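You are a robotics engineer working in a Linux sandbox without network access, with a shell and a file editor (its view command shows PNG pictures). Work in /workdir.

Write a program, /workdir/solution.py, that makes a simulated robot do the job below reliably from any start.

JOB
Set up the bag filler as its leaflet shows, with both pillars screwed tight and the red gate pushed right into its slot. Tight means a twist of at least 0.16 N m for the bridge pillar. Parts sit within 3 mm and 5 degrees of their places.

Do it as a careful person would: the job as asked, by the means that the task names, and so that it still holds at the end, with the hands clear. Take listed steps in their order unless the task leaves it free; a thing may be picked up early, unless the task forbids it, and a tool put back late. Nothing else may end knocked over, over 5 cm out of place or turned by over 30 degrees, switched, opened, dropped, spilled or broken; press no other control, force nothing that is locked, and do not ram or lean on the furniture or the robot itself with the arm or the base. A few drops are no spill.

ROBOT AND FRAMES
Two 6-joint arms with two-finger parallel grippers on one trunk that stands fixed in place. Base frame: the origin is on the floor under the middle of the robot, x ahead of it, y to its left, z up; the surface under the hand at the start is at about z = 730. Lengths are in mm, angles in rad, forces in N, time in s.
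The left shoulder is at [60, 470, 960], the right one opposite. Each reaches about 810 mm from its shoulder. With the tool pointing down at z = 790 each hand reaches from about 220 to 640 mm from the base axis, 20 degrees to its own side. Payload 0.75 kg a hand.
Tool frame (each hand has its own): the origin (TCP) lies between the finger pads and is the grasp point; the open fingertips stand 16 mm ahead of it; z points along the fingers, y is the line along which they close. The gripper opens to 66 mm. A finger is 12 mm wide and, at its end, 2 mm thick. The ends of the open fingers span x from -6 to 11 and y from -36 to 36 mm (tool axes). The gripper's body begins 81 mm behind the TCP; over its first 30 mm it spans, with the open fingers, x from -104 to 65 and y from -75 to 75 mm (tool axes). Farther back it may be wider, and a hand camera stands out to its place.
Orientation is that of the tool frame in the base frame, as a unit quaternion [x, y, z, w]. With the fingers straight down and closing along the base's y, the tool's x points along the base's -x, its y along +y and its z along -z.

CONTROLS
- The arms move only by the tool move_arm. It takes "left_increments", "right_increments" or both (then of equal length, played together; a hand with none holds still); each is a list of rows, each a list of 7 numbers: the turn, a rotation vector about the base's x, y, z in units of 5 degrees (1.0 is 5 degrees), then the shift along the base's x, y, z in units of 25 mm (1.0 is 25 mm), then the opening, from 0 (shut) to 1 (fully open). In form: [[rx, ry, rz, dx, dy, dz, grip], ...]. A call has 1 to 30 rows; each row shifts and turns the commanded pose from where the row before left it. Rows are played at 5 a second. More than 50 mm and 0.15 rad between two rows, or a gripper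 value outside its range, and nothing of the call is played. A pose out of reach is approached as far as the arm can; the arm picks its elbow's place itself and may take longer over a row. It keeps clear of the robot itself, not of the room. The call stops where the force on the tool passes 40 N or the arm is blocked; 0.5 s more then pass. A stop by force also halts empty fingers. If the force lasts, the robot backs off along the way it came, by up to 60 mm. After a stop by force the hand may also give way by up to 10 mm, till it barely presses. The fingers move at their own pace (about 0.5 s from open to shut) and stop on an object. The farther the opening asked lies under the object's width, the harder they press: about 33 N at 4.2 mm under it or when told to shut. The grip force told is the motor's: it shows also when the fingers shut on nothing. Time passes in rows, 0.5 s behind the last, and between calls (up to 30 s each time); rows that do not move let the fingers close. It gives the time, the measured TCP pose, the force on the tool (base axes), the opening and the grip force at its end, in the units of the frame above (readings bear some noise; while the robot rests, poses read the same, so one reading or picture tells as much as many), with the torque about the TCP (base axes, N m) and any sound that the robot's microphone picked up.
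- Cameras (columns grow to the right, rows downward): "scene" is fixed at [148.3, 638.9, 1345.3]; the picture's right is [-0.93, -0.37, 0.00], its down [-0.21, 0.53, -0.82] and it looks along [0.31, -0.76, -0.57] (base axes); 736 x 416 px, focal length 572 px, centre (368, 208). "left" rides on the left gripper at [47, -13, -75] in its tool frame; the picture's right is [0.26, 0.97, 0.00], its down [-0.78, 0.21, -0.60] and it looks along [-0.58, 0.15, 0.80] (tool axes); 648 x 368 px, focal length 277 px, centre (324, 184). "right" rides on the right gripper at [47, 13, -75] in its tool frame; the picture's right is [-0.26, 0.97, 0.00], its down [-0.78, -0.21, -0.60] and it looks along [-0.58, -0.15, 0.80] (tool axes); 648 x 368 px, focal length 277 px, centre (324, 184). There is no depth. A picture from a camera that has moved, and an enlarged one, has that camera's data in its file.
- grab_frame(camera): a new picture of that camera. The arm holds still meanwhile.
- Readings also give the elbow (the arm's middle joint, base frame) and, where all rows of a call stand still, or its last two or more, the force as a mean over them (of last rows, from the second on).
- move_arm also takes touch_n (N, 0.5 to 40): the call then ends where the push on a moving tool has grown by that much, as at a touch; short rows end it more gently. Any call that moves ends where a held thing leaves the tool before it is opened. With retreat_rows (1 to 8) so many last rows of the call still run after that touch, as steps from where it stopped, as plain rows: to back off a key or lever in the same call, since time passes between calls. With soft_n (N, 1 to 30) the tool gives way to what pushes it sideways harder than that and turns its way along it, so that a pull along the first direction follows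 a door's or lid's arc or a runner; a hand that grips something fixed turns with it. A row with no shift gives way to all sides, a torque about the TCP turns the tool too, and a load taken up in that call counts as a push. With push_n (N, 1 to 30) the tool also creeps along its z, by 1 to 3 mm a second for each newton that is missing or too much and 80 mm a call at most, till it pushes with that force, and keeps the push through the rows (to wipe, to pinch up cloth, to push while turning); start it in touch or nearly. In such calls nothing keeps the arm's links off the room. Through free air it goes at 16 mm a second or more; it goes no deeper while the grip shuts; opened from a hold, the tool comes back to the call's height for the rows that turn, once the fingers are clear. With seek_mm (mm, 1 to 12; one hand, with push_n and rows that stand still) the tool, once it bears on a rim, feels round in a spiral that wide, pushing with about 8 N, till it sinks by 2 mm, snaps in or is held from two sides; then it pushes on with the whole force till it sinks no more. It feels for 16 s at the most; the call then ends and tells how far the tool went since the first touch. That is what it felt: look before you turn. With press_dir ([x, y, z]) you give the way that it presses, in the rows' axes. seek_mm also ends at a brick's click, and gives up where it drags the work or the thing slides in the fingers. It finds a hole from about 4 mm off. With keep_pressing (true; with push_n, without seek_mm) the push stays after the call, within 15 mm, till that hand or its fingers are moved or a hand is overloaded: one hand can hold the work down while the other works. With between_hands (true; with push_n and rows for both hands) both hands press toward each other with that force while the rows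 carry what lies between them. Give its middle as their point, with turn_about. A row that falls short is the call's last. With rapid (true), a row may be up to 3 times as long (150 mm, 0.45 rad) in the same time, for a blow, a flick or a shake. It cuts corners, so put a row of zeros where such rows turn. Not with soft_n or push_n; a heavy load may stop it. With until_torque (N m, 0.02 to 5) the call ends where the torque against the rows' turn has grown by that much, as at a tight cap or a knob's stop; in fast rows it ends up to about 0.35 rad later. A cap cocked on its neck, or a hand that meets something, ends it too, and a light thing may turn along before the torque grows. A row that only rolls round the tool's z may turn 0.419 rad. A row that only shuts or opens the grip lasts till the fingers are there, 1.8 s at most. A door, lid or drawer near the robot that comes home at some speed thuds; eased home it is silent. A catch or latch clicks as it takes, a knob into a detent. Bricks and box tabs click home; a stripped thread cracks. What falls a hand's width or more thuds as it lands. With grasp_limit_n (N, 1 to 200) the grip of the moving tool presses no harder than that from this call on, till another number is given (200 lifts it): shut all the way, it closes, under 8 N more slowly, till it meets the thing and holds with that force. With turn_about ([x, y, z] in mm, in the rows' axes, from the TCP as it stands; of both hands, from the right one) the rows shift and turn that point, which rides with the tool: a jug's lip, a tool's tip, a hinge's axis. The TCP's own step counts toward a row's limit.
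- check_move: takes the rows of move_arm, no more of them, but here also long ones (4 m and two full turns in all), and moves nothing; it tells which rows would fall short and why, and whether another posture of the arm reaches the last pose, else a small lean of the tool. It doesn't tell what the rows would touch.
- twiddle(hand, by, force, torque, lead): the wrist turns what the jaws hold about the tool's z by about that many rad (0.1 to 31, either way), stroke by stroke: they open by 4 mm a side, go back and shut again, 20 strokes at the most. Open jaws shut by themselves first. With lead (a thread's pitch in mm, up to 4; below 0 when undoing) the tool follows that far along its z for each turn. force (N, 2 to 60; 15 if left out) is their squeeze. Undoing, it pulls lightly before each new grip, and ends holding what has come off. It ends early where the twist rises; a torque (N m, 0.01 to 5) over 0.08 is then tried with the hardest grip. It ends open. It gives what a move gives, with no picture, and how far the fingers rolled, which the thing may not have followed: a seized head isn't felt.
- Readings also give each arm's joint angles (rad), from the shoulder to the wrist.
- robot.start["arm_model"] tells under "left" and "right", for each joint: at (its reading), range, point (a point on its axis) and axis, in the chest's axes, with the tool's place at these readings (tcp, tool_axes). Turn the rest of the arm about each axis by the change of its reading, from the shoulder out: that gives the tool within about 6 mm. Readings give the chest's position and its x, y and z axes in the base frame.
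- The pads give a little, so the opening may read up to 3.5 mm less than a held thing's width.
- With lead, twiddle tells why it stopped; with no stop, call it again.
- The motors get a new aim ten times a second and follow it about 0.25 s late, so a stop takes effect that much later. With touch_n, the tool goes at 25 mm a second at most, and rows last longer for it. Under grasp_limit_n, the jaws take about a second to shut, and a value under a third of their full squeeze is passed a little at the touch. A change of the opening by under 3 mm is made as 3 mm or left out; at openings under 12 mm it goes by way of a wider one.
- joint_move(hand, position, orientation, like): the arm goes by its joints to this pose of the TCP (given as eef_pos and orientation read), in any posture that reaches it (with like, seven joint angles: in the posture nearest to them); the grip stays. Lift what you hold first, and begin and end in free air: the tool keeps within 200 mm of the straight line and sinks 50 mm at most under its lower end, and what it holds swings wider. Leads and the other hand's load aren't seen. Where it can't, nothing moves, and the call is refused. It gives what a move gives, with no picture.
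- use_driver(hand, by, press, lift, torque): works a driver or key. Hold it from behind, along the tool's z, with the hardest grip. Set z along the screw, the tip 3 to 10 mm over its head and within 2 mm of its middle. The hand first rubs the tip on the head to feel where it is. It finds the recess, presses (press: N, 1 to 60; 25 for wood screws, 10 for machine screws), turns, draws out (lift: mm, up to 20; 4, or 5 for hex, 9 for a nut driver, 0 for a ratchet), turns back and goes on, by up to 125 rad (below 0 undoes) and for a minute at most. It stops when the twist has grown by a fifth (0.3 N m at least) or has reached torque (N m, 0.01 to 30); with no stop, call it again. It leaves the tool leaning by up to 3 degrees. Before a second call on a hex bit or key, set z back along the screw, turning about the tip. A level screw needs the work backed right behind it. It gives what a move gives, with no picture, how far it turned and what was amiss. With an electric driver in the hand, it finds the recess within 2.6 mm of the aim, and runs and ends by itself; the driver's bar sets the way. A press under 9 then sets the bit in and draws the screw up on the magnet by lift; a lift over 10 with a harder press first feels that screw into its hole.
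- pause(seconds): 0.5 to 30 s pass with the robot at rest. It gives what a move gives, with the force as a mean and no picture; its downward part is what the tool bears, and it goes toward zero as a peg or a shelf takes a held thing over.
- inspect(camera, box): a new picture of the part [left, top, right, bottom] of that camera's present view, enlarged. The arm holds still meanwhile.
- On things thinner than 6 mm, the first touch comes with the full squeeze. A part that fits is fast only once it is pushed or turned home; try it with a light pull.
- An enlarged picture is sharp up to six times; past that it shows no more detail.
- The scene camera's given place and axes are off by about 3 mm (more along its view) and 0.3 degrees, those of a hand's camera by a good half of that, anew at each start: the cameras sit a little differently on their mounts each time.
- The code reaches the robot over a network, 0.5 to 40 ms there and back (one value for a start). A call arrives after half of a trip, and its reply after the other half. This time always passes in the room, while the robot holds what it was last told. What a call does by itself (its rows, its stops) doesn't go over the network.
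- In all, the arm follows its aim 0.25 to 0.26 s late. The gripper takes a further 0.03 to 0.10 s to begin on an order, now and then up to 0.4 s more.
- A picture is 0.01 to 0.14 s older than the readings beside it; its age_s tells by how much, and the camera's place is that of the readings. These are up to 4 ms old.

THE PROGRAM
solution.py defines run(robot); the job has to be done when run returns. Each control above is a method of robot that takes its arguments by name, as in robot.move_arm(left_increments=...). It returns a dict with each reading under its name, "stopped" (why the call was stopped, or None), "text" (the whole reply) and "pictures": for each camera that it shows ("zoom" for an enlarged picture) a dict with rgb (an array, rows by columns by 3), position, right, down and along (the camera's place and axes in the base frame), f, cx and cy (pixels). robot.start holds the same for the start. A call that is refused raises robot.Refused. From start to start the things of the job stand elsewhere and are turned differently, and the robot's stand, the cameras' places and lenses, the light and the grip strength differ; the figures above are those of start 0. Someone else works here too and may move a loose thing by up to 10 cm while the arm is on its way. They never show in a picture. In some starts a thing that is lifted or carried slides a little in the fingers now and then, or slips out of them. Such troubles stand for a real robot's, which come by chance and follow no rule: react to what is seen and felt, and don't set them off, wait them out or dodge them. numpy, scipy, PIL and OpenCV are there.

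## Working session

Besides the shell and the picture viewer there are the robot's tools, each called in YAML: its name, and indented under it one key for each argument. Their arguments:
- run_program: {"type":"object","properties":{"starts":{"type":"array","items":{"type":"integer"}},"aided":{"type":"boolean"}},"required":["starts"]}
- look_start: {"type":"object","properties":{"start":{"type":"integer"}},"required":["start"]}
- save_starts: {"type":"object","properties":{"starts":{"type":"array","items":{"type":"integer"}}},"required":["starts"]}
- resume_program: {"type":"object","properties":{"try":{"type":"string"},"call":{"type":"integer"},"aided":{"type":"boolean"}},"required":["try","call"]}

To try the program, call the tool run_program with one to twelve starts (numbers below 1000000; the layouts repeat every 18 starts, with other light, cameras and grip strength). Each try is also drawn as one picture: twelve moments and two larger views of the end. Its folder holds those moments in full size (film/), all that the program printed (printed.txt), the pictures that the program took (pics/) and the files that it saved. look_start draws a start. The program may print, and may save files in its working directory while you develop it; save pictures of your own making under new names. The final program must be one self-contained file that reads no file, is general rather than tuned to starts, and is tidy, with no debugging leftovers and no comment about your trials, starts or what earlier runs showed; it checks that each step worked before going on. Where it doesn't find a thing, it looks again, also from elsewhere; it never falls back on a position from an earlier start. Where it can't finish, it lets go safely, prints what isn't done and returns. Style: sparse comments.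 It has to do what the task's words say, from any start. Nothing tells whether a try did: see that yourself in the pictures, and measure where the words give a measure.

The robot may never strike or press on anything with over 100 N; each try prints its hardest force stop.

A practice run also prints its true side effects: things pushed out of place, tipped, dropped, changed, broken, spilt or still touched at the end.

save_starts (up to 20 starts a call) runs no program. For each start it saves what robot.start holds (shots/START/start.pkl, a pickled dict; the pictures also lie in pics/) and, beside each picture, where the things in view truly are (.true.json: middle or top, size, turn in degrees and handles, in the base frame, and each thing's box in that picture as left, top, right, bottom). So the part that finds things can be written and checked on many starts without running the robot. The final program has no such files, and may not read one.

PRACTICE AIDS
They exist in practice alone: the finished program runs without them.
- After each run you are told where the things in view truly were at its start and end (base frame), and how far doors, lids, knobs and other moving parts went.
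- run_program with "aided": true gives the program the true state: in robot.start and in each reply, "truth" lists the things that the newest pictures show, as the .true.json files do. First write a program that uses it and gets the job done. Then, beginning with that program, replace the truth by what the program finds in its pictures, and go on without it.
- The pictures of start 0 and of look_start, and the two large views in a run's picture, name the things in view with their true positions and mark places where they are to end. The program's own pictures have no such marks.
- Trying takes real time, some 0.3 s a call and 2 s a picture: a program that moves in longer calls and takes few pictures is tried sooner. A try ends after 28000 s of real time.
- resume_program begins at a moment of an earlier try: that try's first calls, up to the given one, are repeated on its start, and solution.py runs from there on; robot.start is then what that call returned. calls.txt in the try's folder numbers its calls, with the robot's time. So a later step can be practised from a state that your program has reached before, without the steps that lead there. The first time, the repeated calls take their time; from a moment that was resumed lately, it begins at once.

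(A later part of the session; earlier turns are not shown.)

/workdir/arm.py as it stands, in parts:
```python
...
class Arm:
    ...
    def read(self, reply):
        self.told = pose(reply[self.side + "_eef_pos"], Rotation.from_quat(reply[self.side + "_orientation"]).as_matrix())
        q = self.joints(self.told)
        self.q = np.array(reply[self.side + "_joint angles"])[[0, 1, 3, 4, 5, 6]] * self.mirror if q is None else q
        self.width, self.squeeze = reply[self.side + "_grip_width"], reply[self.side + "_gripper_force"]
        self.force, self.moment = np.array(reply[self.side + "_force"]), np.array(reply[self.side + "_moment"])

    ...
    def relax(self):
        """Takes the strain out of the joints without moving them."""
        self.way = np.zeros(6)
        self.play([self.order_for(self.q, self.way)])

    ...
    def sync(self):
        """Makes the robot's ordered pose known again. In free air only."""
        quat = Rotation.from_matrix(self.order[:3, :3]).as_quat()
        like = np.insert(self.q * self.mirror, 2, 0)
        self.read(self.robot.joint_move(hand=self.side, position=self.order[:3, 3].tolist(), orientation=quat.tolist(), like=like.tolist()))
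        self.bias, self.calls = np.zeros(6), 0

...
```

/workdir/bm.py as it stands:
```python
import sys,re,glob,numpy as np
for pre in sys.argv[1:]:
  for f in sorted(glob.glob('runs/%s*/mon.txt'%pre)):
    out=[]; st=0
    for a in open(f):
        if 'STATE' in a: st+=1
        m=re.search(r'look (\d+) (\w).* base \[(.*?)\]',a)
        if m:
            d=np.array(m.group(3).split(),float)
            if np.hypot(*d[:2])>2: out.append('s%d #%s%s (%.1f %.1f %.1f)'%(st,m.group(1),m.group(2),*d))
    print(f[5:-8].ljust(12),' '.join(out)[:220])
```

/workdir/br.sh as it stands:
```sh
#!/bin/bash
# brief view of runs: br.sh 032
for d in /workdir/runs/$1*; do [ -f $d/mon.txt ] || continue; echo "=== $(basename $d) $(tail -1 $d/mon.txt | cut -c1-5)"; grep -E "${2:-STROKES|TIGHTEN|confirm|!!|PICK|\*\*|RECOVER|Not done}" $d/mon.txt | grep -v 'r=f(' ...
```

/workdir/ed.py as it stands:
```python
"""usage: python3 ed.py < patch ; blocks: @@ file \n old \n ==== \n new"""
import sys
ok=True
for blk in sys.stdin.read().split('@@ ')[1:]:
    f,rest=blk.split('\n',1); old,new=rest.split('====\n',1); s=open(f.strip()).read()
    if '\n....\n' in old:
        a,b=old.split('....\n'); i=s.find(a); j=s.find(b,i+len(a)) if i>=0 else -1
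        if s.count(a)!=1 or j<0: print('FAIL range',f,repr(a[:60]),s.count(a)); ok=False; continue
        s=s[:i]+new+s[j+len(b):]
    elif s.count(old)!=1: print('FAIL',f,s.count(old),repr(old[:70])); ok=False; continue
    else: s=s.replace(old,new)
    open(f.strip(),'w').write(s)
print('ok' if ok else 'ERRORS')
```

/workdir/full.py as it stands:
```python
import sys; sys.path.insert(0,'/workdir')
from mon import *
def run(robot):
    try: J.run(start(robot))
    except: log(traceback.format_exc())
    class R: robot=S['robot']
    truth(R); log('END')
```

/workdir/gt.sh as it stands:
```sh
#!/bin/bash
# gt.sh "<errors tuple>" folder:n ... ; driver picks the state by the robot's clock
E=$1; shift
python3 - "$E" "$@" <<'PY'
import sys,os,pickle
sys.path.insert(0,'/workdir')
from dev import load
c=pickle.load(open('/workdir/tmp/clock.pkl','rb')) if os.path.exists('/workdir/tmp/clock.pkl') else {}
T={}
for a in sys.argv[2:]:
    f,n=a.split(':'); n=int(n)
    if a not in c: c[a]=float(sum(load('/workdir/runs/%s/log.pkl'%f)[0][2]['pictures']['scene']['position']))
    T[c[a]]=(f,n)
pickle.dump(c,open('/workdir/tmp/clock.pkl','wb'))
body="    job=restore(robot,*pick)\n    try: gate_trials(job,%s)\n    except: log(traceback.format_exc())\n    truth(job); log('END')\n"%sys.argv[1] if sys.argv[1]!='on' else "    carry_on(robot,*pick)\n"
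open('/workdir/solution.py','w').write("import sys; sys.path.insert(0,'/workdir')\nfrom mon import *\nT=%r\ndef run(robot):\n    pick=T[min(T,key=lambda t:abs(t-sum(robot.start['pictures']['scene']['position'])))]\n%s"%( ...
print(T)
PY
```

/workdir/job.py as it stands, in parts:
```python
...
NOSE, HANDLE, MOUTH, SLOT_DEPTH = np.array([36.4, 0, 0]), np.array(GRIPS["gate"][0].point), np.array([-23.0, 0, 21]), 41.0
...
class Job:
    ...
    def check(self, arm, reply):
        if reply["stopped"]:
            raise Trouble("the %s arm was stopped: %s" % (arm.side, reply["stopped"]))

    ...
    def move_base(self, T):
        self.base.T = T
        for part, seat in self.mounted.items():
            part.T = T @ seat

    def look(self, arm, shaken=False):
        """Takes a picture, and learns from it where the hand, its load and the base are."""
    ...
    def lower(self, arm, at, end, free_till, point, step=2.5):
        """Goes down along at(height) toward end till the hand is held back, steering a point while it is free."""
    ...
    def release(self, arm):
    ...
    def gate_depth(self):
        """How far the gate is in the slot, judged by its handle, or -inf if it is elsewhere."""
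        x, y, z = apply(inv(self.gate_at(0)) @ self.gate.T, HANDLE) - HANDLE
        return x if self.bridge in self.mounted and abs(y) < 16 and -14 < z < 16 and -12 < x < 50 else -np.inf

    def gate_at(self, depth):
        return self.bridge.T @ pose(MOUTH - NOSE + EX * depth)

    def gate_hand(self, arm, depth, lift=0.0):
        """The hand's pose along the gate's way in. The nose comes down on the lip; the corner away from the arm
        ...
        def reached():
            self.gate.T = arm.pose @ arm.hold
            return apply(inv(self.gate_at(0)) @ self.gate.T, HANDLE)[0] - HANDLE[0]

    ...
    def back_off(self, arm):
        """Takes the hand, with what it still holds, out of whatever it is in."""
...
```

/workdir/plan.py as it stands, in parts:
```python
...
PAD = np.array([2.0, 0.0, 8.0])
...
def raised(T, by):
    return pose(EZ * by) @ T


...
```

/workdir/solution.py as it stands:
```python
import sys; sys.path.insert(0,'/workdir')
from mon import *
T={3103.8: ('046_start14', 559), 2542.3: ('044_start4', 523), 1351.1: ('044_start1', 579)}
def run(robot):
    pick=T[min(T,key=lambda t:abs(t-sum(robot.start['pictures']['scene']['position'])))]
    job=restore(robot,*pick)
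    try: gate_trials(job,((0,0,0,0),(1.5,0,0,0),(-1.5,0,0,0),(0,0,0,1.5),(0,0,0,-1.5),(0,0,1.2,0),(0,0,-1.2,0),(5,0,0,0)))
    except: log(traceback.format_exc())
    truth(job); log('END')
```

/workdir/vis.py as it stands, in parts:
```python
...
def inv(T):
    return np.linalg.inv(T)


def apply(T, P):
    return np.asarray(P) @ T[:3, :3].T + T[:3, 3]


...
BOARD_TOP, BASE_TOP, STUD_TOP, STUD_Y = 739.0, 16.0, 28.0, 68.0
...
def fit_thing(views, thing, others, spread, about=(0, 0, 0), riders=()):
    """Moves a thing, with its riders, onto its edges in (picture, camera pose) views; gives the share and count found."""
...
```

View /workdir/tmp/a.png

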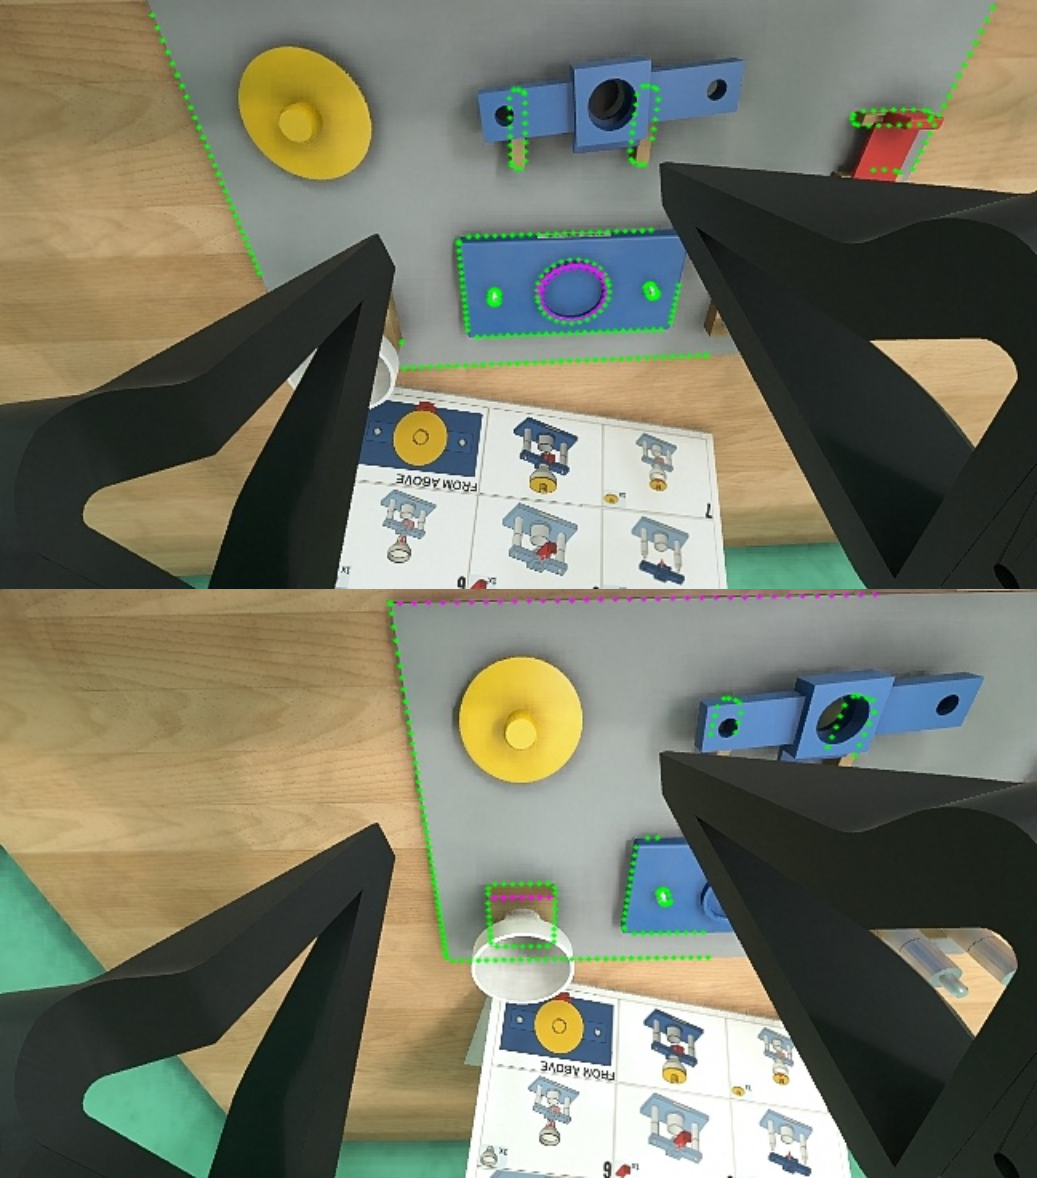

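```bash
cd /workdir && python3 ed.py <<'EOF'
@@ job.py
LANDING, DIP, ENTRY = -7.0, .15, (-.5, .3, 1.1, 1.9, 2.7, 3.4, 4.6, 6, 7.5, 9, 11, 13, 15)
====
LANDING, DIP, ENTRY = -7.0, .15, (-2, -1.3, -.6, .1, .8, 1.6, 2.6, 4, 5.5, 7, 9, 11, 13, 15)
@@ job.py
        side = np.interp(depth, (-.5, 2.7, 5, 12), (4, -3, -3, 0)) * arm.sign
....
        dip = np.interp(depth, (LANDING, -5, 2.7, 8, 12, 25), (DIP, .12, .09, .055, .035, 0))
====
        side = np.interp(depth, (-2, 1.6, 4, 12), (3.7, -5, -4, 0)) * arm.sign
        yaw = np.interp(depth, (3.4, 5, 8, 12, 18, 25), (.135, .11, .07, .04, .018, 0)) * arm.sign
        roll = np.interp(depth, (-2, 1.6, 12), (.012, -.007, 0)) * arm.sign
        dip = np.interp(depth, (LANDING, -5, 2, 8, 12, 25), (DIP, .12, .09, .055, .035, 0))
@@ job.py
        self.follow_base(view, 3 if shaken else .4, [] if shaken else [part for part in self.mounted if part not in self.pillars])
....
    def side_views(self, part):
====
        self.follow_base(view)
        return view

    def follow_base(self, view):
        """The base slides easily. A large shift has to fit clearly better than a small one."""
        before = best = self.base.T
        riders, needed = [part for part in self.mounted if part not in self.pillars], .55
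        for mm in (.5, 4, 9):
            share, count = fit_thing([view], self.base, self.things(), (mm, mm, 1e-3, 1e-6, 1e-6, mm / 100), riders=riders)
            if share > needed and count >= 30:
                best = self.base.T
            self.move_base(before)
            needed = max(needed, share + .15, .65)
            if share > .7 or count <= 60 * share:
                break
        self.move_base(best)

    def side_views(self, part):
@@ job.py
        arm, hand = self.arms[self.busy is self.arms[0]], self.busy
====
        arm, hand = self.parked, self.busy
@@ job.py
    def things(self, but=None):
====
    @property
    def parked(self):
        return self.arms[self.busy is self.arms[0]]

    def things(self, but=None):
@@ job.py
        self.look(arm, shaken=True)
        astray = np.abs(apply(inv(self.gate_at(0)) @ self.gate.T, NOSE)[1:]).max() > 5
====
        self.look(self.parked, shaken=True)
        self.look(arm)
        astray = np.abs(apply(inv(self.gate_at(0)) @ self.gate.T, NOSE)[1:]).max() > 7
@@ job.py
            arm.relax()
            self.look(arm, shaken=True)
            if reached() > SLOT_DEPTH - 1.7:
====
            arm.relax()
            self.look(self.parked, shaken=True)
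            self.look(arm)
            if reached() > SLOT_DEPTH - 1.7:
EOF
python3 -c "import mon"
```

```text
ok
```

resume_program:
  try: "046_start14"
  call: 559
  aided: true

```text
start 14: the program ran to its end; ended at 1499 s after 948 calls; force stops 0; side effects: none; picture: runs/053_start14/film.png
truly, at the start (base frame, mm): catch cup middle [484.0, 145.0, 758.0], turned -78.0 degrees; hopper bridge middle [324.0, -16.0, 758.0], turned 99.0 degrees; slide gate middle [406.0, 228.0, 763.0], turned -90.0 degrees; button hopper middle [540.0, -190.0, 782.0], turned -90.0 degrees; hopper cover middle [423.0, -192.0, 754.0], turned 70.0 degrees; bridge pillar middle [550.0, 215.0, 788.0], turned -90.0 degrees; bridge pillar middle [550.0, 155.0, 788.0], turned -90.0 degrees; filler board middle [450.0, 0.0, 744.0], turned -90.0 degrees; filler base middle [510.0, 0.0, 753.0], turned -90.0 degrees
truly, at the end (base frame, mm): catch cup middle [513.0, 0.0, 774.0], turned -85.0 degrees; hopper bridge middle [508.0, 1.0, 840.0], turned -90.0 degrees; slide gate middle [494.0, 1.0, 854.0], turned -89.0 degrees; button hopper middle [542.0, -190.0, 782.0], turned -90.0 degrees; hopper cover middle [425.0, -192.0, 754.0], turned 70.0 degrees; bridge pillar middle [512.0, 69.0, 805.0], turned -99.0 degrees; bridge pillar middle [513.0, -67.0, 805.0], turned -168.0 degrees; filler base middle [513.0, 1.0, 753.0], turned -90.0 degrees; filler board middle [452.0, 0.0, 744.0], turned -90.0 degrees; bag filler leaflet middle [784.0, 11.0, 863.0], turned -101.0 degrees
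```

```bash
cd /workdir && ./br.sh 053 "RESULT|!!|PICK|confirm|Trace|PUSHED" 140;  grep -E "NOSE" runs/053_start14/mon.txt | sed 's/  */ /g;s/\[ /[/g' | awk -F'[][]' '{split($2,a," "); if (a[1]>-3 && a[1]<25) print}'; python3 bm.py 053
```

```text
=== 053_start14 1507 
 563 PICK gate 1 left t36 w24 az0>0 to [492. 8. 836.] cost 7.4
 645 PUSHED 29 depth 40.53
 645 RESULT 0 0 0 0 depth 40.53 true [40.2 0. -1.9 3. 0. ]
 685 PICK gate 1 left t36 w24 az0>0 to [492. 8. 836.] cost 7.5
 770 PUSHED 29 depth 41.24
 770 RESULT 1.50 0 0 0 depth 41.24 true [40.9 0.6 1. 0. 1. ]
 810 PICK gate 1 left t30 w24 az0>0 to [492. 8. 836.] cost 6.3
 876 !! settle Trouble a pose is out of the left arm's reach
 876 RESULT -1.50 0 0 0 a pose is out of the left arm's reach
 907 PICK gate 1 left t30 w24 az0>0 to [492. 8. 836.] cost 6.5
 977 PUSHED 18 depth 40.99
 977 RESULT 0 0 0 1.50 depth 40.99 true [40.9 -0.4 2. 0. 1. ]
1018 PICK gate 1 left t30 w24 az0>0 to [492. 8. 836.] cost 6.5
1088 PUSHED 15 depth 40.80
1088 RESULT 0 0 0 -1.50 depth 40.80 true [40.7 -0.4 -0.6 1. 1. ]
1129 PICK gate 1 left t30 w24 az0>0 to [492. 8. 836.] cost 6.4
1201 PUSHED 27 depth 41.28
1201 RESULT 0 0 1.20 0 depth 41.28 true [40.7 -0.4 -0.6 1. 1. ]
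1240 PICK gate 1 left t30 w24 az0>0 to [492. 8. 836.] cost 6.5
1307 PUSHED 18 depth 40.86
1307 RESULT 0 0 -1.20 0 depth 40.86 true [41.7 -0.4 -0.6 1. 1. ]
1348 PICK gate 1 left t36 w24 az0>0 to [492. 8. 836.] cost 6.6
1407 !! enter_slot Trouble the gate does not go into its slot
1407 RESULT 5 0 0 0 the gate does not go into its slot
1432 PICK gate 1 left t30 w24 az2>0 to [492. 8. 836.] cost 6.5
1501 PUSHED 17 depth 40.48
1505 confirm gate [-0.62 -0.17 0.36 -0.02 -0.03 0.34] gate 0.81/57 gate 0.80/56 gate 0.81/57
 616 NOSE [10.2 -3.6 1.8 1.6 -0.1 4.1] true [10.2 0.4 -0.3 2. 7. ]
 623 NOSE [11.4 -3.6 2.1 2.2 -1. 3. ] true [11.3 -0.2 -0.3 2. 6. ]
 741 NOSE [10.7 -2.8 1.6 1.5 -2.7 2.7] true [10.3 0.2 -1.3 2. 5. ]
 750 NOSE [14.9 -2. 1.9 2.1 -1.6 2.6] true [14.3 0.2 -1.3 2. 5. ]
 860 NOSE [7.7 -4.3 2.1 1.9 -0.6 4.6] true [7.1 0.1 -0.3 2. 8. ]
 867 NOSE [9.4 -4.5 2.3 2.5 -1. 3.1] true [8.3 -1.2 -0.3 2. 6. ]
 876 NOSE [11.4 -1.1 1.3 -0.1 -0.6 0.9] true [11.7 -0.7 -0.6 1. 2. ]
 959 NOSE [11.3 -4.3 2.1 0.9 -1.6 2.8] true [10.5 -0.2 -0.6 1. 6. ]
1073 NOSE [15.5 -1.2 0.9 1. 0.3 1.7] true [15.6 -0.1 0.4 1. 3. ]
1174 NOSE [9.2 -4.4 1.7 1. -0.2 3.6] true [8.2 -0.6 -0.3 2. 7. ]
1181 NOSE [10.6 -2.9 1.9 1.9 -0.4 1.8] true [10.3 0.2 0.7 2. 5. ]
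1289 NOSE [15.5 -2.2 0.4 0.4 -0.1 2. ] true [15.6 -1.1 -0.6 1. 3. ]
1400 NOSE [-1.3 -0.8 2.3 1.5 -1. 3.3] true [2.2 3.4 -0.3 2. 7. ]
1484 NOSE [16.4 -1.4 0.5 0.3 1.3 1.8] true [16.4 -0.1 0.7 2. 3. ]
053_start14  
```

```bash
cd /workdir && python3 ed.py <<'EOF'
@@ arm.py
    def lead(self, A, B, frame, point, steer):
====
    def lead(self, A, B, frame, point, steer, may_rise=False):
@@ arm.py
            if dq[1] >= 0:
====
            if dq[1] >= 0 or may_rise:
@@ job.py
        side = np.interp(depth, (-2, 1.6, 4, 12), (3.7, -5, -4, 0)) * arm.sign
....
        dip = np.interp(depth, (LANDING, -5, 2, 8, 12, 25), (DIP, .12, .09, .055, .035, 0))
====
        side = np.interp(depth, (-2, 1.6, 2.6, 6), (3.7, -5, -5, 0)) * arm.sign
        yaw = np.interp(depth, (3.4, 5, 8, 12, 15), (.135, .11, .07, .035, .015)) * arm.sign
        roll = np.interp(depth, (-2, 1.6, 12), (.012, -.007, 0)) * arm.sign
        dip = np.interp(depth, (LANDING, -5, 2, 8, 15), (DIP, .12, .09, .055, .025))
@@ job.py
            self.check(arm, arm.lead(self.gate_hand(arm, a), self.gate_hand(arm, b), self.bridge.T, PAD, (0, 0, .6, .3, 0)))
====
            steer = 0, .35 * (a > 5), .6, .3, 0
            self.check(arm, arm.lead(self.gate_hand(arm, a), self.gate_hand(arm, b), self.bridge.T, PAD, steer))
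@@ job.py
        def at(depth):
            return self.gate_hand(arm, depth, rise)
====
        def at(depth):
            return raised(self.gate_at(depth), rise) @ inv(arm.hold)
@@ job.py
            if rise:
....
                lag = max(.8 * lag + 2.5 - (reached() - depth), 0)
====
            lag = 0.0
            for k in range(28):
                depth = reached()
                if lag > 4.5 or depth > SLOT_DEPTH + 1.5:
                    break
                miss = arm.miss(at(depth), PAD)
                step = 0 if k < 3 and (rise or abs(miss[1]) > 3.5) else 2.5
                may_rise = rise and k < 3 and miss[2] > 1.5
                self.check(arm, arm.lead(at(depth), at(depth + step), self.bridge.T, PAD, (0, .5, .6, .5, .3), may_rise))
                lag = max(.8 * lag + step - (reached() - depth), 0)
EOF
python3 -c "import mon"; ./gt.sh "((0,0,0,0),(1.5,0,0,0),(-1.5,0,0,0),(0,0,0,1.5),(0,0,0,-1.5),(0,0,1.2,0),(0,0,-1.2,0))" 046_start14:559 044_start4:523 044_start1:579
cat > gr.sh <<'EOF'
#!/bin/bash
for r in "$@"; do ./br.sh $r "RESULT|!!|confirm|Trace|PUSHED" 110 | awk '/PUSHED/{p=$3; next} {print $0, (/RESULT/?"steps " p:""); p=""}';  grep -E "NOSE" runs/$r*/mon.txt | sed 's/  */ /g;s/\[ /[/g' | awk -F'[][]' '{split($2,a," "); split($4,b," "); if (a[1]>-3 && a[1]<36) printf "%s/y%s ", b[1], b[5]}'; echo; python3 bm.py $r; done
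EOF
chmod +x gr.sh
```

```text
ok
{3103.8: ('046_start14', 559), 2542.3: ('044_start4', 523), 1351.1: ('044_start1', 579)}
```

resume_program:
  try: "046_start14"
  call: 559
  aided: true

```text
start 14: the program ran to its end; ended at 1463 s after 879 calls; force stops 0; side effects: none; picture: runs/054_start14/film.png
truly, at the start (base frame, mm): catch cup middle [484.0, 145.0, 758.0], turned -78.0 degrees; hopper bridge middle [324.0, -16.0, 758.0], turned 99.0 degrees; slide gate middle [406.0, 228.0, 763.0], turned -90.0 degrees; button hopper middle [540.0, -190.0, 782.0], turned -90.0 degrees; hopper cover middle [423.0, -192.0, 754.0], turned 70.0 degrees; bridge pillar middle [550.0, 215.0, 788.0], turned -90.0 degrees; bridge pillar middle [550.0, 155.0, 788.0], turned -90.0 degrees; filler board middle [450.0, 0.0, 744.0], turned -90.0 degrees; filler base middle [510.0, 0.0, 753.0], turned -90.0 degrees
truly, at the end (base frame, mm): catch cup middle [512.0, 0.0, 774.0], turned -86.0 degrees; hopper bridge middle [508.0, 1.0, 840.0], turned -90.0 degrees; slide gate middle [493.0, 1.0, 854.0], turned -90.0 degrees; button hopper middle [542.0, -190.0, 782.0], turned -90.0 degrees; hopper cover middle [425.0, -192.0, 754.0], turned 70.0 degrees; bridge pillar middle [512.0, 69.0, 805.0], turned -99.0 degrees; bridge pillar middle [512.0, -67.0, 805.0], turned -168.0 degrees; filler base middle [512.0, 1.0, 753.0], turned -90.0 degrees; filler board middle [452.0, 0.0, 744.0], turned -90.0 degrees; bag filler leaflet middle [784.0, 11.0, 863.0], turned -101.0 degrees
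```

resume_program:
  try: "044_start1"
  call: 579
  aided: true

```text
start 1: the program ran to its end; ended at 1378 s after 821 calls; force stops 0; side effects: none; picture: runs/055_start1/film.png
truly, at the start (base frame, mm): catch cup middle [401.0, 70.0, 758.0], turned -46.0 degrees; hopper bridge middle [362.0, -74.0, 759.0], turned -4.0 degrees; slide gate middle [406.0, 178.0, 763.0], turned -90.0 degrees; button hopper middle [540.0, -240.0, 782.0], turned -90.0 degrees; hopper cover middle [358.0, -227.0, 754.0], turned 60.0 degrees; bridge pillar middle [550.0, 165.0, 788.0], turned -90.0 degrees; bridge pillar middle [550.0, 105.0, 788.0], turned -90.0 degrees; filler board middle [450.0, -50.0, 744.0], turned -90.0 degrees; filler base middle [510.0, -50.0, 753.0], turned -90.0 degrees
truly, at the end (base frame, mm): catch cup middle [512.0, -50.0, 774.0], turned -91.0 degrees; hopper bridge middle [507.0, -50.0, 840.0], turned -91.0 degrees; slide gate middle [493.0, -49.0, 854.0], turned -91.0 degrees; button hopper middle [541.0, -240.0, 782.0], turned -90.0 degrees; hopper cover middle [359.0, -227.0, 754.0], turned 60.0 degrees; bridge pillar middle [510.0, -118.0, 805.0], turned -137.0 degrees; bridge pillar middle [512.0, 17.0, 805.0], turned -117.0 degrees; filler base middle [511.0, -51.0, 753.0], turned -91.0 degrees; filler board middle [452.0, -50.0, 744.0], turned -90.0 degrees; bag filler leaflet middle [770.0, -55.0, 863.0], turned -87.0 degrees
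```

```bash
cd /workdir && ./gr.sh 054 055
```

```text
=== 054_start14 1438  
 633 RESULT 0 0 0 0 depth 40.23 true [40.7 0.6 1.4 1. 1. ] steps 14
 736 !! enter_slot Trouble the gate does not go into its slot 
 736 RESULT 1.50 0 0 0 the gate does not go into its slot steps 
 826 !! enter_slot Trouble the gate does not go into its slot 
 826 RESULT -1.50 0 0 0 the gate does not go into its slot steps 
 922 RESULT 0 0 0 1.50 depth 41.60 true [41.9 -1. 0. 0. 0. ] steps 16
1029 RESULT 0 0 0 -1.50 depth 40.76 true [40.7 1. 0.4 1. 0. ] steps 16
1136 RESULT 0 0 1.20 0 depth 41.47 true [40.7 -1. -0.6 1. 0. ] steps 17
1245 RESULT 0 0 -1.20 0 depth 40.94 true [40.7 0.6 -0.6 1. 1. ] steps 17
1345 !! enter_slot Trouble the gate does not go into its slot 
1436 confirm gate [-0.48 -0.78 0.38 0.03 -0.07 0.29] gate 0.79/62 gate 0.79/62 gate 0.82/62 
15.4/y2. 2.3/y5. 18.4/y2. 14.4/y3. 10.4/y4. 10.4/y3. 14.4/y3. 18.9/y1. 18.7/y2. 
054_start14  
=== 055_start1 1400  
 687 !! enter_slot Trouble the gate does not go into its slot 
 687 RESULT 0 0 0 0 the gate does not go into its slot steps 
 780 RESULT 1.50 0 0 0 depth 40.61 true [40.7 0.7 0.4 1. 0. ] steps 15
 882 !! enter_slot Trouble the gate does not go into its slot 
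 882 RESULT -1.50 0 0 0 the gate does not go into its slot steps 
 973 !! enter_slot Trouble the gate does not go into its slot 
 973 RESULT 0 0 0 1.50 the gate does not go into its slot steps 
1063 RESULT 0 0 0 -1.50 depth 40.96 true [40.7 1.7 -0.6 1. 0. ] steps 15
1175 RESULT 0 0 1.20 0 depth 40.83 true [40.9 1.7 1. 0. 0. ] steps 16
1286 RESULT 0 0 -1.20 0 depth 41.27 true [41.9 1.7 0. 0. 0. ] steps 16
1398 confirm gate [-0.57 0.6 0.92 1.09 -0.85 -0.04] gate 0.88/67 gate 0.89/68 gate 0.95/72 
20.7/y-1. 17.4/y-1. 18.4/y-2. 17.7/y0. 15.4/y-1. 13.9/y-1. 14.4/y-1. 15.2/y-2. 
055_start1   
```

```bash
cd /workdir && for r in 054 055; do grep -B8 "does not go into" runs/$r*/mon.txt | grep -E "NOSE|look [0-9]+ . .*hold" | sed 's/  */ /g;s/\[ /[/g' | sed -E 's/surp \[[^]]*\]//; s/gate ([0-9.]+\/[0-9]+)/\1/g' | cut -c1-220; done
```

```text
 699 NOSE [-9.2 4.4 10.2 0. 8.7 7.6] true [-8.8 5.8 9.4 9. 8. ]
 699 look 22 l [414.8 3.4 884.6]  base [-0.05 0.03 -0. ] SIDE1 0.92/145 0.93/146 0.90/142 0.90/142 0.92/145 0.31/45 0.32/46 cam 0.86/356 base 0.76/201 hold [-0.71 0.15 -1.11 0.06 -0.37 -0.03]
 728 NOSE [2. -1.2 1.9 2. -1. 2.6] true [2.3 2.2 -0.3 2. 5. ]
 728 look 24 l [423.8 3.1 865.6]  base [0.14 -0.02 0.02] SIDE1 0.17/27 0.78/100 0.77/101 0.78/100 0.28/45 0.20/28 0.43/89 cam 0.86/288 base 0.76/184 hold [0.01 0.15 -0.91 0.04 -16.47 -0.03]
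 786 NOSE [-9.1 -0.9 12.9 -0.4 8.8 7.3] true [-8.7 0.2 12.4 9. 7. ]
 786 look 35 l [414.7 -1.3 889. ]  base [-0.04 0.02 0.02] SIDE1 0.93/148 0.93/148 0.93/148 0.92/147 0.93/148 0.30/44 0.28/41 cam 0.85/362 base 0.74/208 hold [-0.05 -0.22 -0.85 0.19 0.04 -0.05]
 816 NOSE [11.6 0.7 -16. 2. 14.7 2.5] true [18.4 0.3 -0.3 2. 2. ]
 816 look 37 l [438.8 5.2 866.9]  base [0.01 0.03 -0.02] cam 0.83/336 base 0.71/200 hold [-0.05 -0.22 -0.85 0.19 0.04 -0.05]
1308 NOSE [-11.3 3.1 12.8 0.2 8.8 7.7] true [-10.9 4.4 12.4 9. 9. ]
1308 look 108 l [414.8 1.6 889.1]  base [-0.02 0.03 0.03] SIDE1 0.93/150 0.93/150 0.93/150 0.93/150 0.93/150 0.27/37 0.25/62 cam 0.86/307 base 0.78/178 hold [-0.61 0.61 0.01 -0.12 0.21 -0.13]
1336 NOSE [13.3 1.1 -16.3 0.9 14.5 1.8] true [18.9 -0.4 0. 0. 1. ]
1336 look 110 l [442.3 6.1 866.3]  base [-0.02 -0.19 -0.01] cam 0.78/287 base 0.67/182 base 0.67/182 base 0.67/182 hold [-0.61 0.61 0.01 -0.12 0.21 -0.13]
 651 NOSE [-10.7 -3.7 10.5 -0.2 8.8 -7.8] true [-9.8 -3. 10.4 9. -8. ]
 651 look 16 r [419.9 -41.7 885.3]  base [-0.08 0.01 0.07] SIDE1 0.93/151 0.93/151 0.93/151 0.93/151 0.93/151 0.28/38 0.20/28 cam 0.90/255 base 0.79/143 hold [-1.07 -0.46 -1.44 0.06 0.22 0.23]
 678 NOSE [15.1 -0.4 -14.3 -0.1 13.4 -1.1] true [20.7 0.7 0.4 1. -1. ]
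 678 look 18 r [447.7 -46.9 865.6]  base [-0.04 0.05 -0. ] cam 0.83/253 base 0.74/171 hold [-1.07 -0.46 -1.44 0.06 0.22 0.23]
 842 NOSE [-11.4 -1.4 13.4 -0.1 8.8 -7.8] true [-10.8 -1. 12.4 9. -8. ]
 842 look 44 r [419.7 -39.9 888. ]  base [0. 0.14 0.02] SIDE1 0.93/148 0.93/148 0.93/148 0.93/148 0.93/148 0.27/33 0.32/43 cam 0.90/257 base 0.81/145 hold [0.33 -0.05 -1.75 0.08 0.26 0.04]
 873 NOSE [13.4 0.9 -11.8 -0.2 13. -1.3] true [18.4 0. 0.7 2. -2. ]
 873 look 46 r [446.2 -45.8 867.5]  base [-0.04 0.03 -0.01] cam 0.85/246 base 0.77/163 hold [0.33 -0.05 -1.75 0.08 0.26 0.04]
 935 NOSE [-8.3 -4.7 8.8 -0. 9.4 -7.6] true [-9.6 -2.8 9.4 9. -6. ]
 935 look 57 r [419.5 -43.1 884.3]  base [-0.12 -0.04 0. ] SIDE1 0.60/95 0.75/122 0.75/122 0.75/122 0.76/122 0.30/43 0.29/40 cam 0.88/297 base 0.77/165 hold [-2.25 0.04 -0.98 -0.11 3.99 -0.02]
 964 NOSE [14.2 -1.4 -15.3 -0.5 14.3 -0.9] true [17.7 0.3 0.4 1. 0. ]
 964 look 59 r [444.2 -48.3 866. ]  base [-0.09 0.04 -0.01] cam 0.81/272 base 0.73/187 hold [-2.25 0.04 -0.98 -0.11 3.99 -0.02]
```

```bash
cd /workdir && python3 ed.py <<'EOF'
@@ job.py
            if arm.slipped or arm.held is not self.gate or self.gate_depth() < 18:
====
            if arm.slipped or arm.held is not self.gate or self.gate_depth() < 27:
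@@ job.py
        if arm.calls > 12:
            arm.sync()
====
        if arm.calls > 12:
            with suppress(self.robot.Refused):
                arm.sync()
@@ job.py
    def give_up(self):
....
                action()
====
    def let_go(self, arm):
        """Lowers what is still held till it rests on something, and opens."""
        if arm.held:
            here = arm.pose
            self.lower(arm, lambda height: raised(here, BOARD_TOP + height - here[2, 3]), 10, np.inf, PAD)
            self.release(arm)

    def give_up(self):
        for action in (lambda: self.back_off(self.busy), self.finish, self.finish, lambda: self.let_go(self.busy), self.finish):
            with suppress(Trouble, self.robot.Refused):
                action()
EOF
cat > build.py <<'EOF'
"""Joins the modules into one self-contained file."""
import re,sys
HEAD='''"""Sets up the bag filler: pillars, cup, bridge, gate, hopper and cover, in the leaflet's order.

Each hand camera is matched against edge models of the board and the parts. That tells where the parts are, and where
the hand truly is, which the joint readings give only roughly.
"""
from collections import namedtuple
from contextlib import suppress
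from functools import lru_cache

import cv2
import numpy as np
from scipy.linalg import block_diag
from scipy.spatial.transform import Rotation
'''
out=HEAD
for f,title in (('vis.py','Geometry and vision'),('arm.py','The arms'),('plan.py','Planning'),('job.py','The job')):
    body=re.sub(r'^(from|import) .*\n','',open(f).read(),flags=re.M).strip('\n')
    out+=('\n' if f=='vis.py' else '\n\n')+'# %s\n\n'%title+body+'\n'
open(sys.argv[1] if len(sys.argv)>1 else 'solution.py','w').write(out)
EOF
python3 build.py && python3 -c "import solution" && wc solution.py && python3 -m pyflakes solution.py 2>&1 | head; cp solution.py tmp/built_v1.py; cp job.py tmp/job_v6.py; cp arm.py tmp/arm_v6.py
```

```text
ok
 1654 10429 79629 solution.py
python3.13: No module named pyflakes
```

run_program:
  starts: [20,32]

```text
start 20: the program ran to its end; ended at 806 s after 633 calls; force stops 0; side effects: none; picture: runs/056_start20/film.png
truly, at the start (base frame, mm): catch cup middle [370.0, 53.0, 758.0], turned -90.0 degrees; hopper bridge middle [297.0, 6.0, 758.0], turned -94.0 degrees; slide gate middle [355.0, 128.0, 763.0], turned -90.0 degrees; button hopper middle [490.0, -290.0, 782.0], turned -90.0 degrees; hopper cover middle [283.0, -206.0, 754.0], turned -161.0 degrees; bridge pillar middle [500.0, 115.0, 788.0], turned -90.0 degrees; bridge pillar middle [500.0, 55.0, 788.0], turned -90.0 degrees; filler board middle [400.0, -100.0, 744.0], turned -90.0 degrees; filler base middle [460.0, -100.0, 753.0], turned -90.0 degrees
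truly, at the end (base frame, mm): catch cup middle [460.0, -99.0, 774.0], turned -131.0 degrees; hopper bridge middle [456.0, -99.0, 840.0], turned -90.0 degrees; slide gate middle [442.0, -99.0, 854.0], turned -90.0 degrees; button hopper middle [461.0, -99.0, 882.0], turned -98.0 degrees; hopper cover middle [461.0, -99.0, 925.0], turned -149.0 degrees; bridge pillar middle [460.0, -32.0, 805.0], turned -97.0 degrees; bridge pillar middle [460.0, -168.0, 805.0], turned -115.0 degrees; filler board middle [400.0, -100.0, 744.0], turned -90.0 degrees; filler base middle [460.0, -100.0, 753.0], turned -90.0 degrees
The bag filler is set up.

start 32: the program ran to its end; ended at 1005 s after 803 calls; force stops 0; side effects: none; picture: runs/056_start32/film.png
truly, at the start (base frame, mm): catch cup middle [484.0, 145.0, 758.0], turned -78.0 degrees; hopper bridge middle [324.0, -16.0, 758.0], turned 99.0 degrees; slide gate middle [406.0, 228.0, 763.0], turned -90.0 degrees; button hopper middle [540.0, -190.0, 782.0], turned -90.0 degrees; hopper cover middle [423.0, -192.0, 754.0], turned 70.0 degrees; bridge pillar middle [550.0, 215.0, 788.0], turned -90.0 degrees; bridge pillar middle [550.0, 155.0, 788.0], turned -90.0 degrees; filler board middle [450.0, 0.0, 744.0], turned -90.0 degrees; filler base middle [510.0, 0.0, 753.0], turned -90.0 degrees
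truly, at the end (base frame, mm): catch cup middle [510.0, -1.0, 774.0], turned -85.0 degrees; hopper bridge middle [505.0, 0.0, 840.0], turned -90.0 degrees; slide gate middle [491.0, 0.0, 854.0], turned -90.0 degrees; button hopper middle [511.0, 0.0, 882.0], turned -44.0 degrees; hopper cover middle [511.0, 1.0, 925.0], turned -28.0 degrees; bridge pillar middle [510.0, 68.0, 805.0], turned -95.0 degrees; bridge pillar middle [510.0, -68.0, 805.0], turned -174.0 degrees
The bag filler is set up.
```

```bash
cd /workdir && ls runs | tail -3 && cmp solution.py tmp/built_v1.py && echo same && df -h . | tail -1 && cp full.py solution.py
```

```text
056_start20
056_start32
r015
same
/dev/vda        252G   17G   65G  20% /
```

View /workdir/runs/056_start32/film.png

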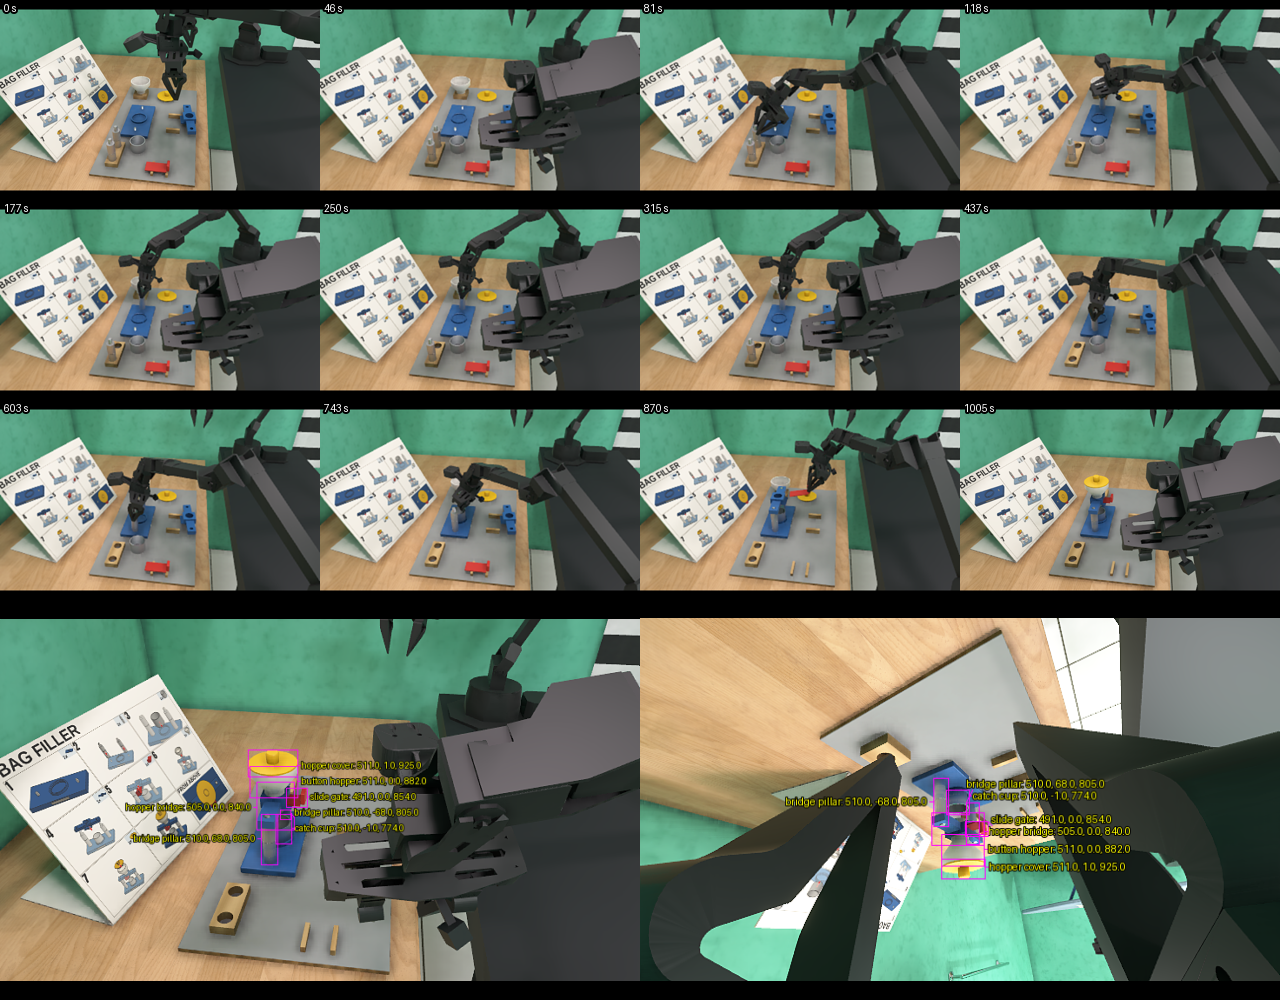

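```bash
cd /workdir && ls && wc -l vis.py arm.py plan.py job.py full.py mon.py && cmp full.py solution.py && cat full.py && cat br.sh && df -h . | tail -1
```

```text
__pycache__
arm.py
bm.py
br.sh
build.py
cont.sh
dev.py
ed.py
exp.py
f1.py
f2.py
f3.py
f4.py
fitgeo.py
full.py
g1.py
g2.py
g3.py
g4.py
geo.py
gr.sh
gt.sh
h1.py
h2.py
h3.py
j1.py
j2.py
j3.py
j4.py
j5.py
j6.py
j7.py
job.py
jq.py
k1.py
k2.py
k3.py
k4.py
kin.py
last.sh
lk.py
mon.py
mon.txt
mont.py
nb.py
p1.py
p2.py
par.json
pics
plan.py
q1.py
q2.py
runs
s1.py
shots
solution.py
start0
t1.py
t2.py
t3.py
t4.py
t5.py
t6.py
t7.py
tmp
tr.sh
vis.py
zs.py
  477 vis.py
  262 arm.py
  191 plan.py
  710 job.py
    7 full.py
  149 mon.py
 1796 total
import sys; sys.path.insert(0,'/workdir')
from mon import *
def run(robot):
    try: J.run(start(robot))
    except: log(traceback.format_exc())
    class R: robot=S['robot']
    truth(R); log('END')
#!/bin/bash
# brief view of runs: br.sh 032
for d in /workdir/runs/$1*; do [ -f $d/mon.txt ] || continue; echo "=== $(basename $d) $(tail -1 $d/mon.txt | cut -c1-5)"; grep -E "${2:-STROKES|TIGHTEN|confirm|!!|PICK|\*\*|RECOVER|Not done}" $d/mon.txt | grep -v 'r=f(' | sed 's/  */ /g' | cut -c1-${3:-150}; done
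/dev/vda        252G   17G   65G  20% /
```

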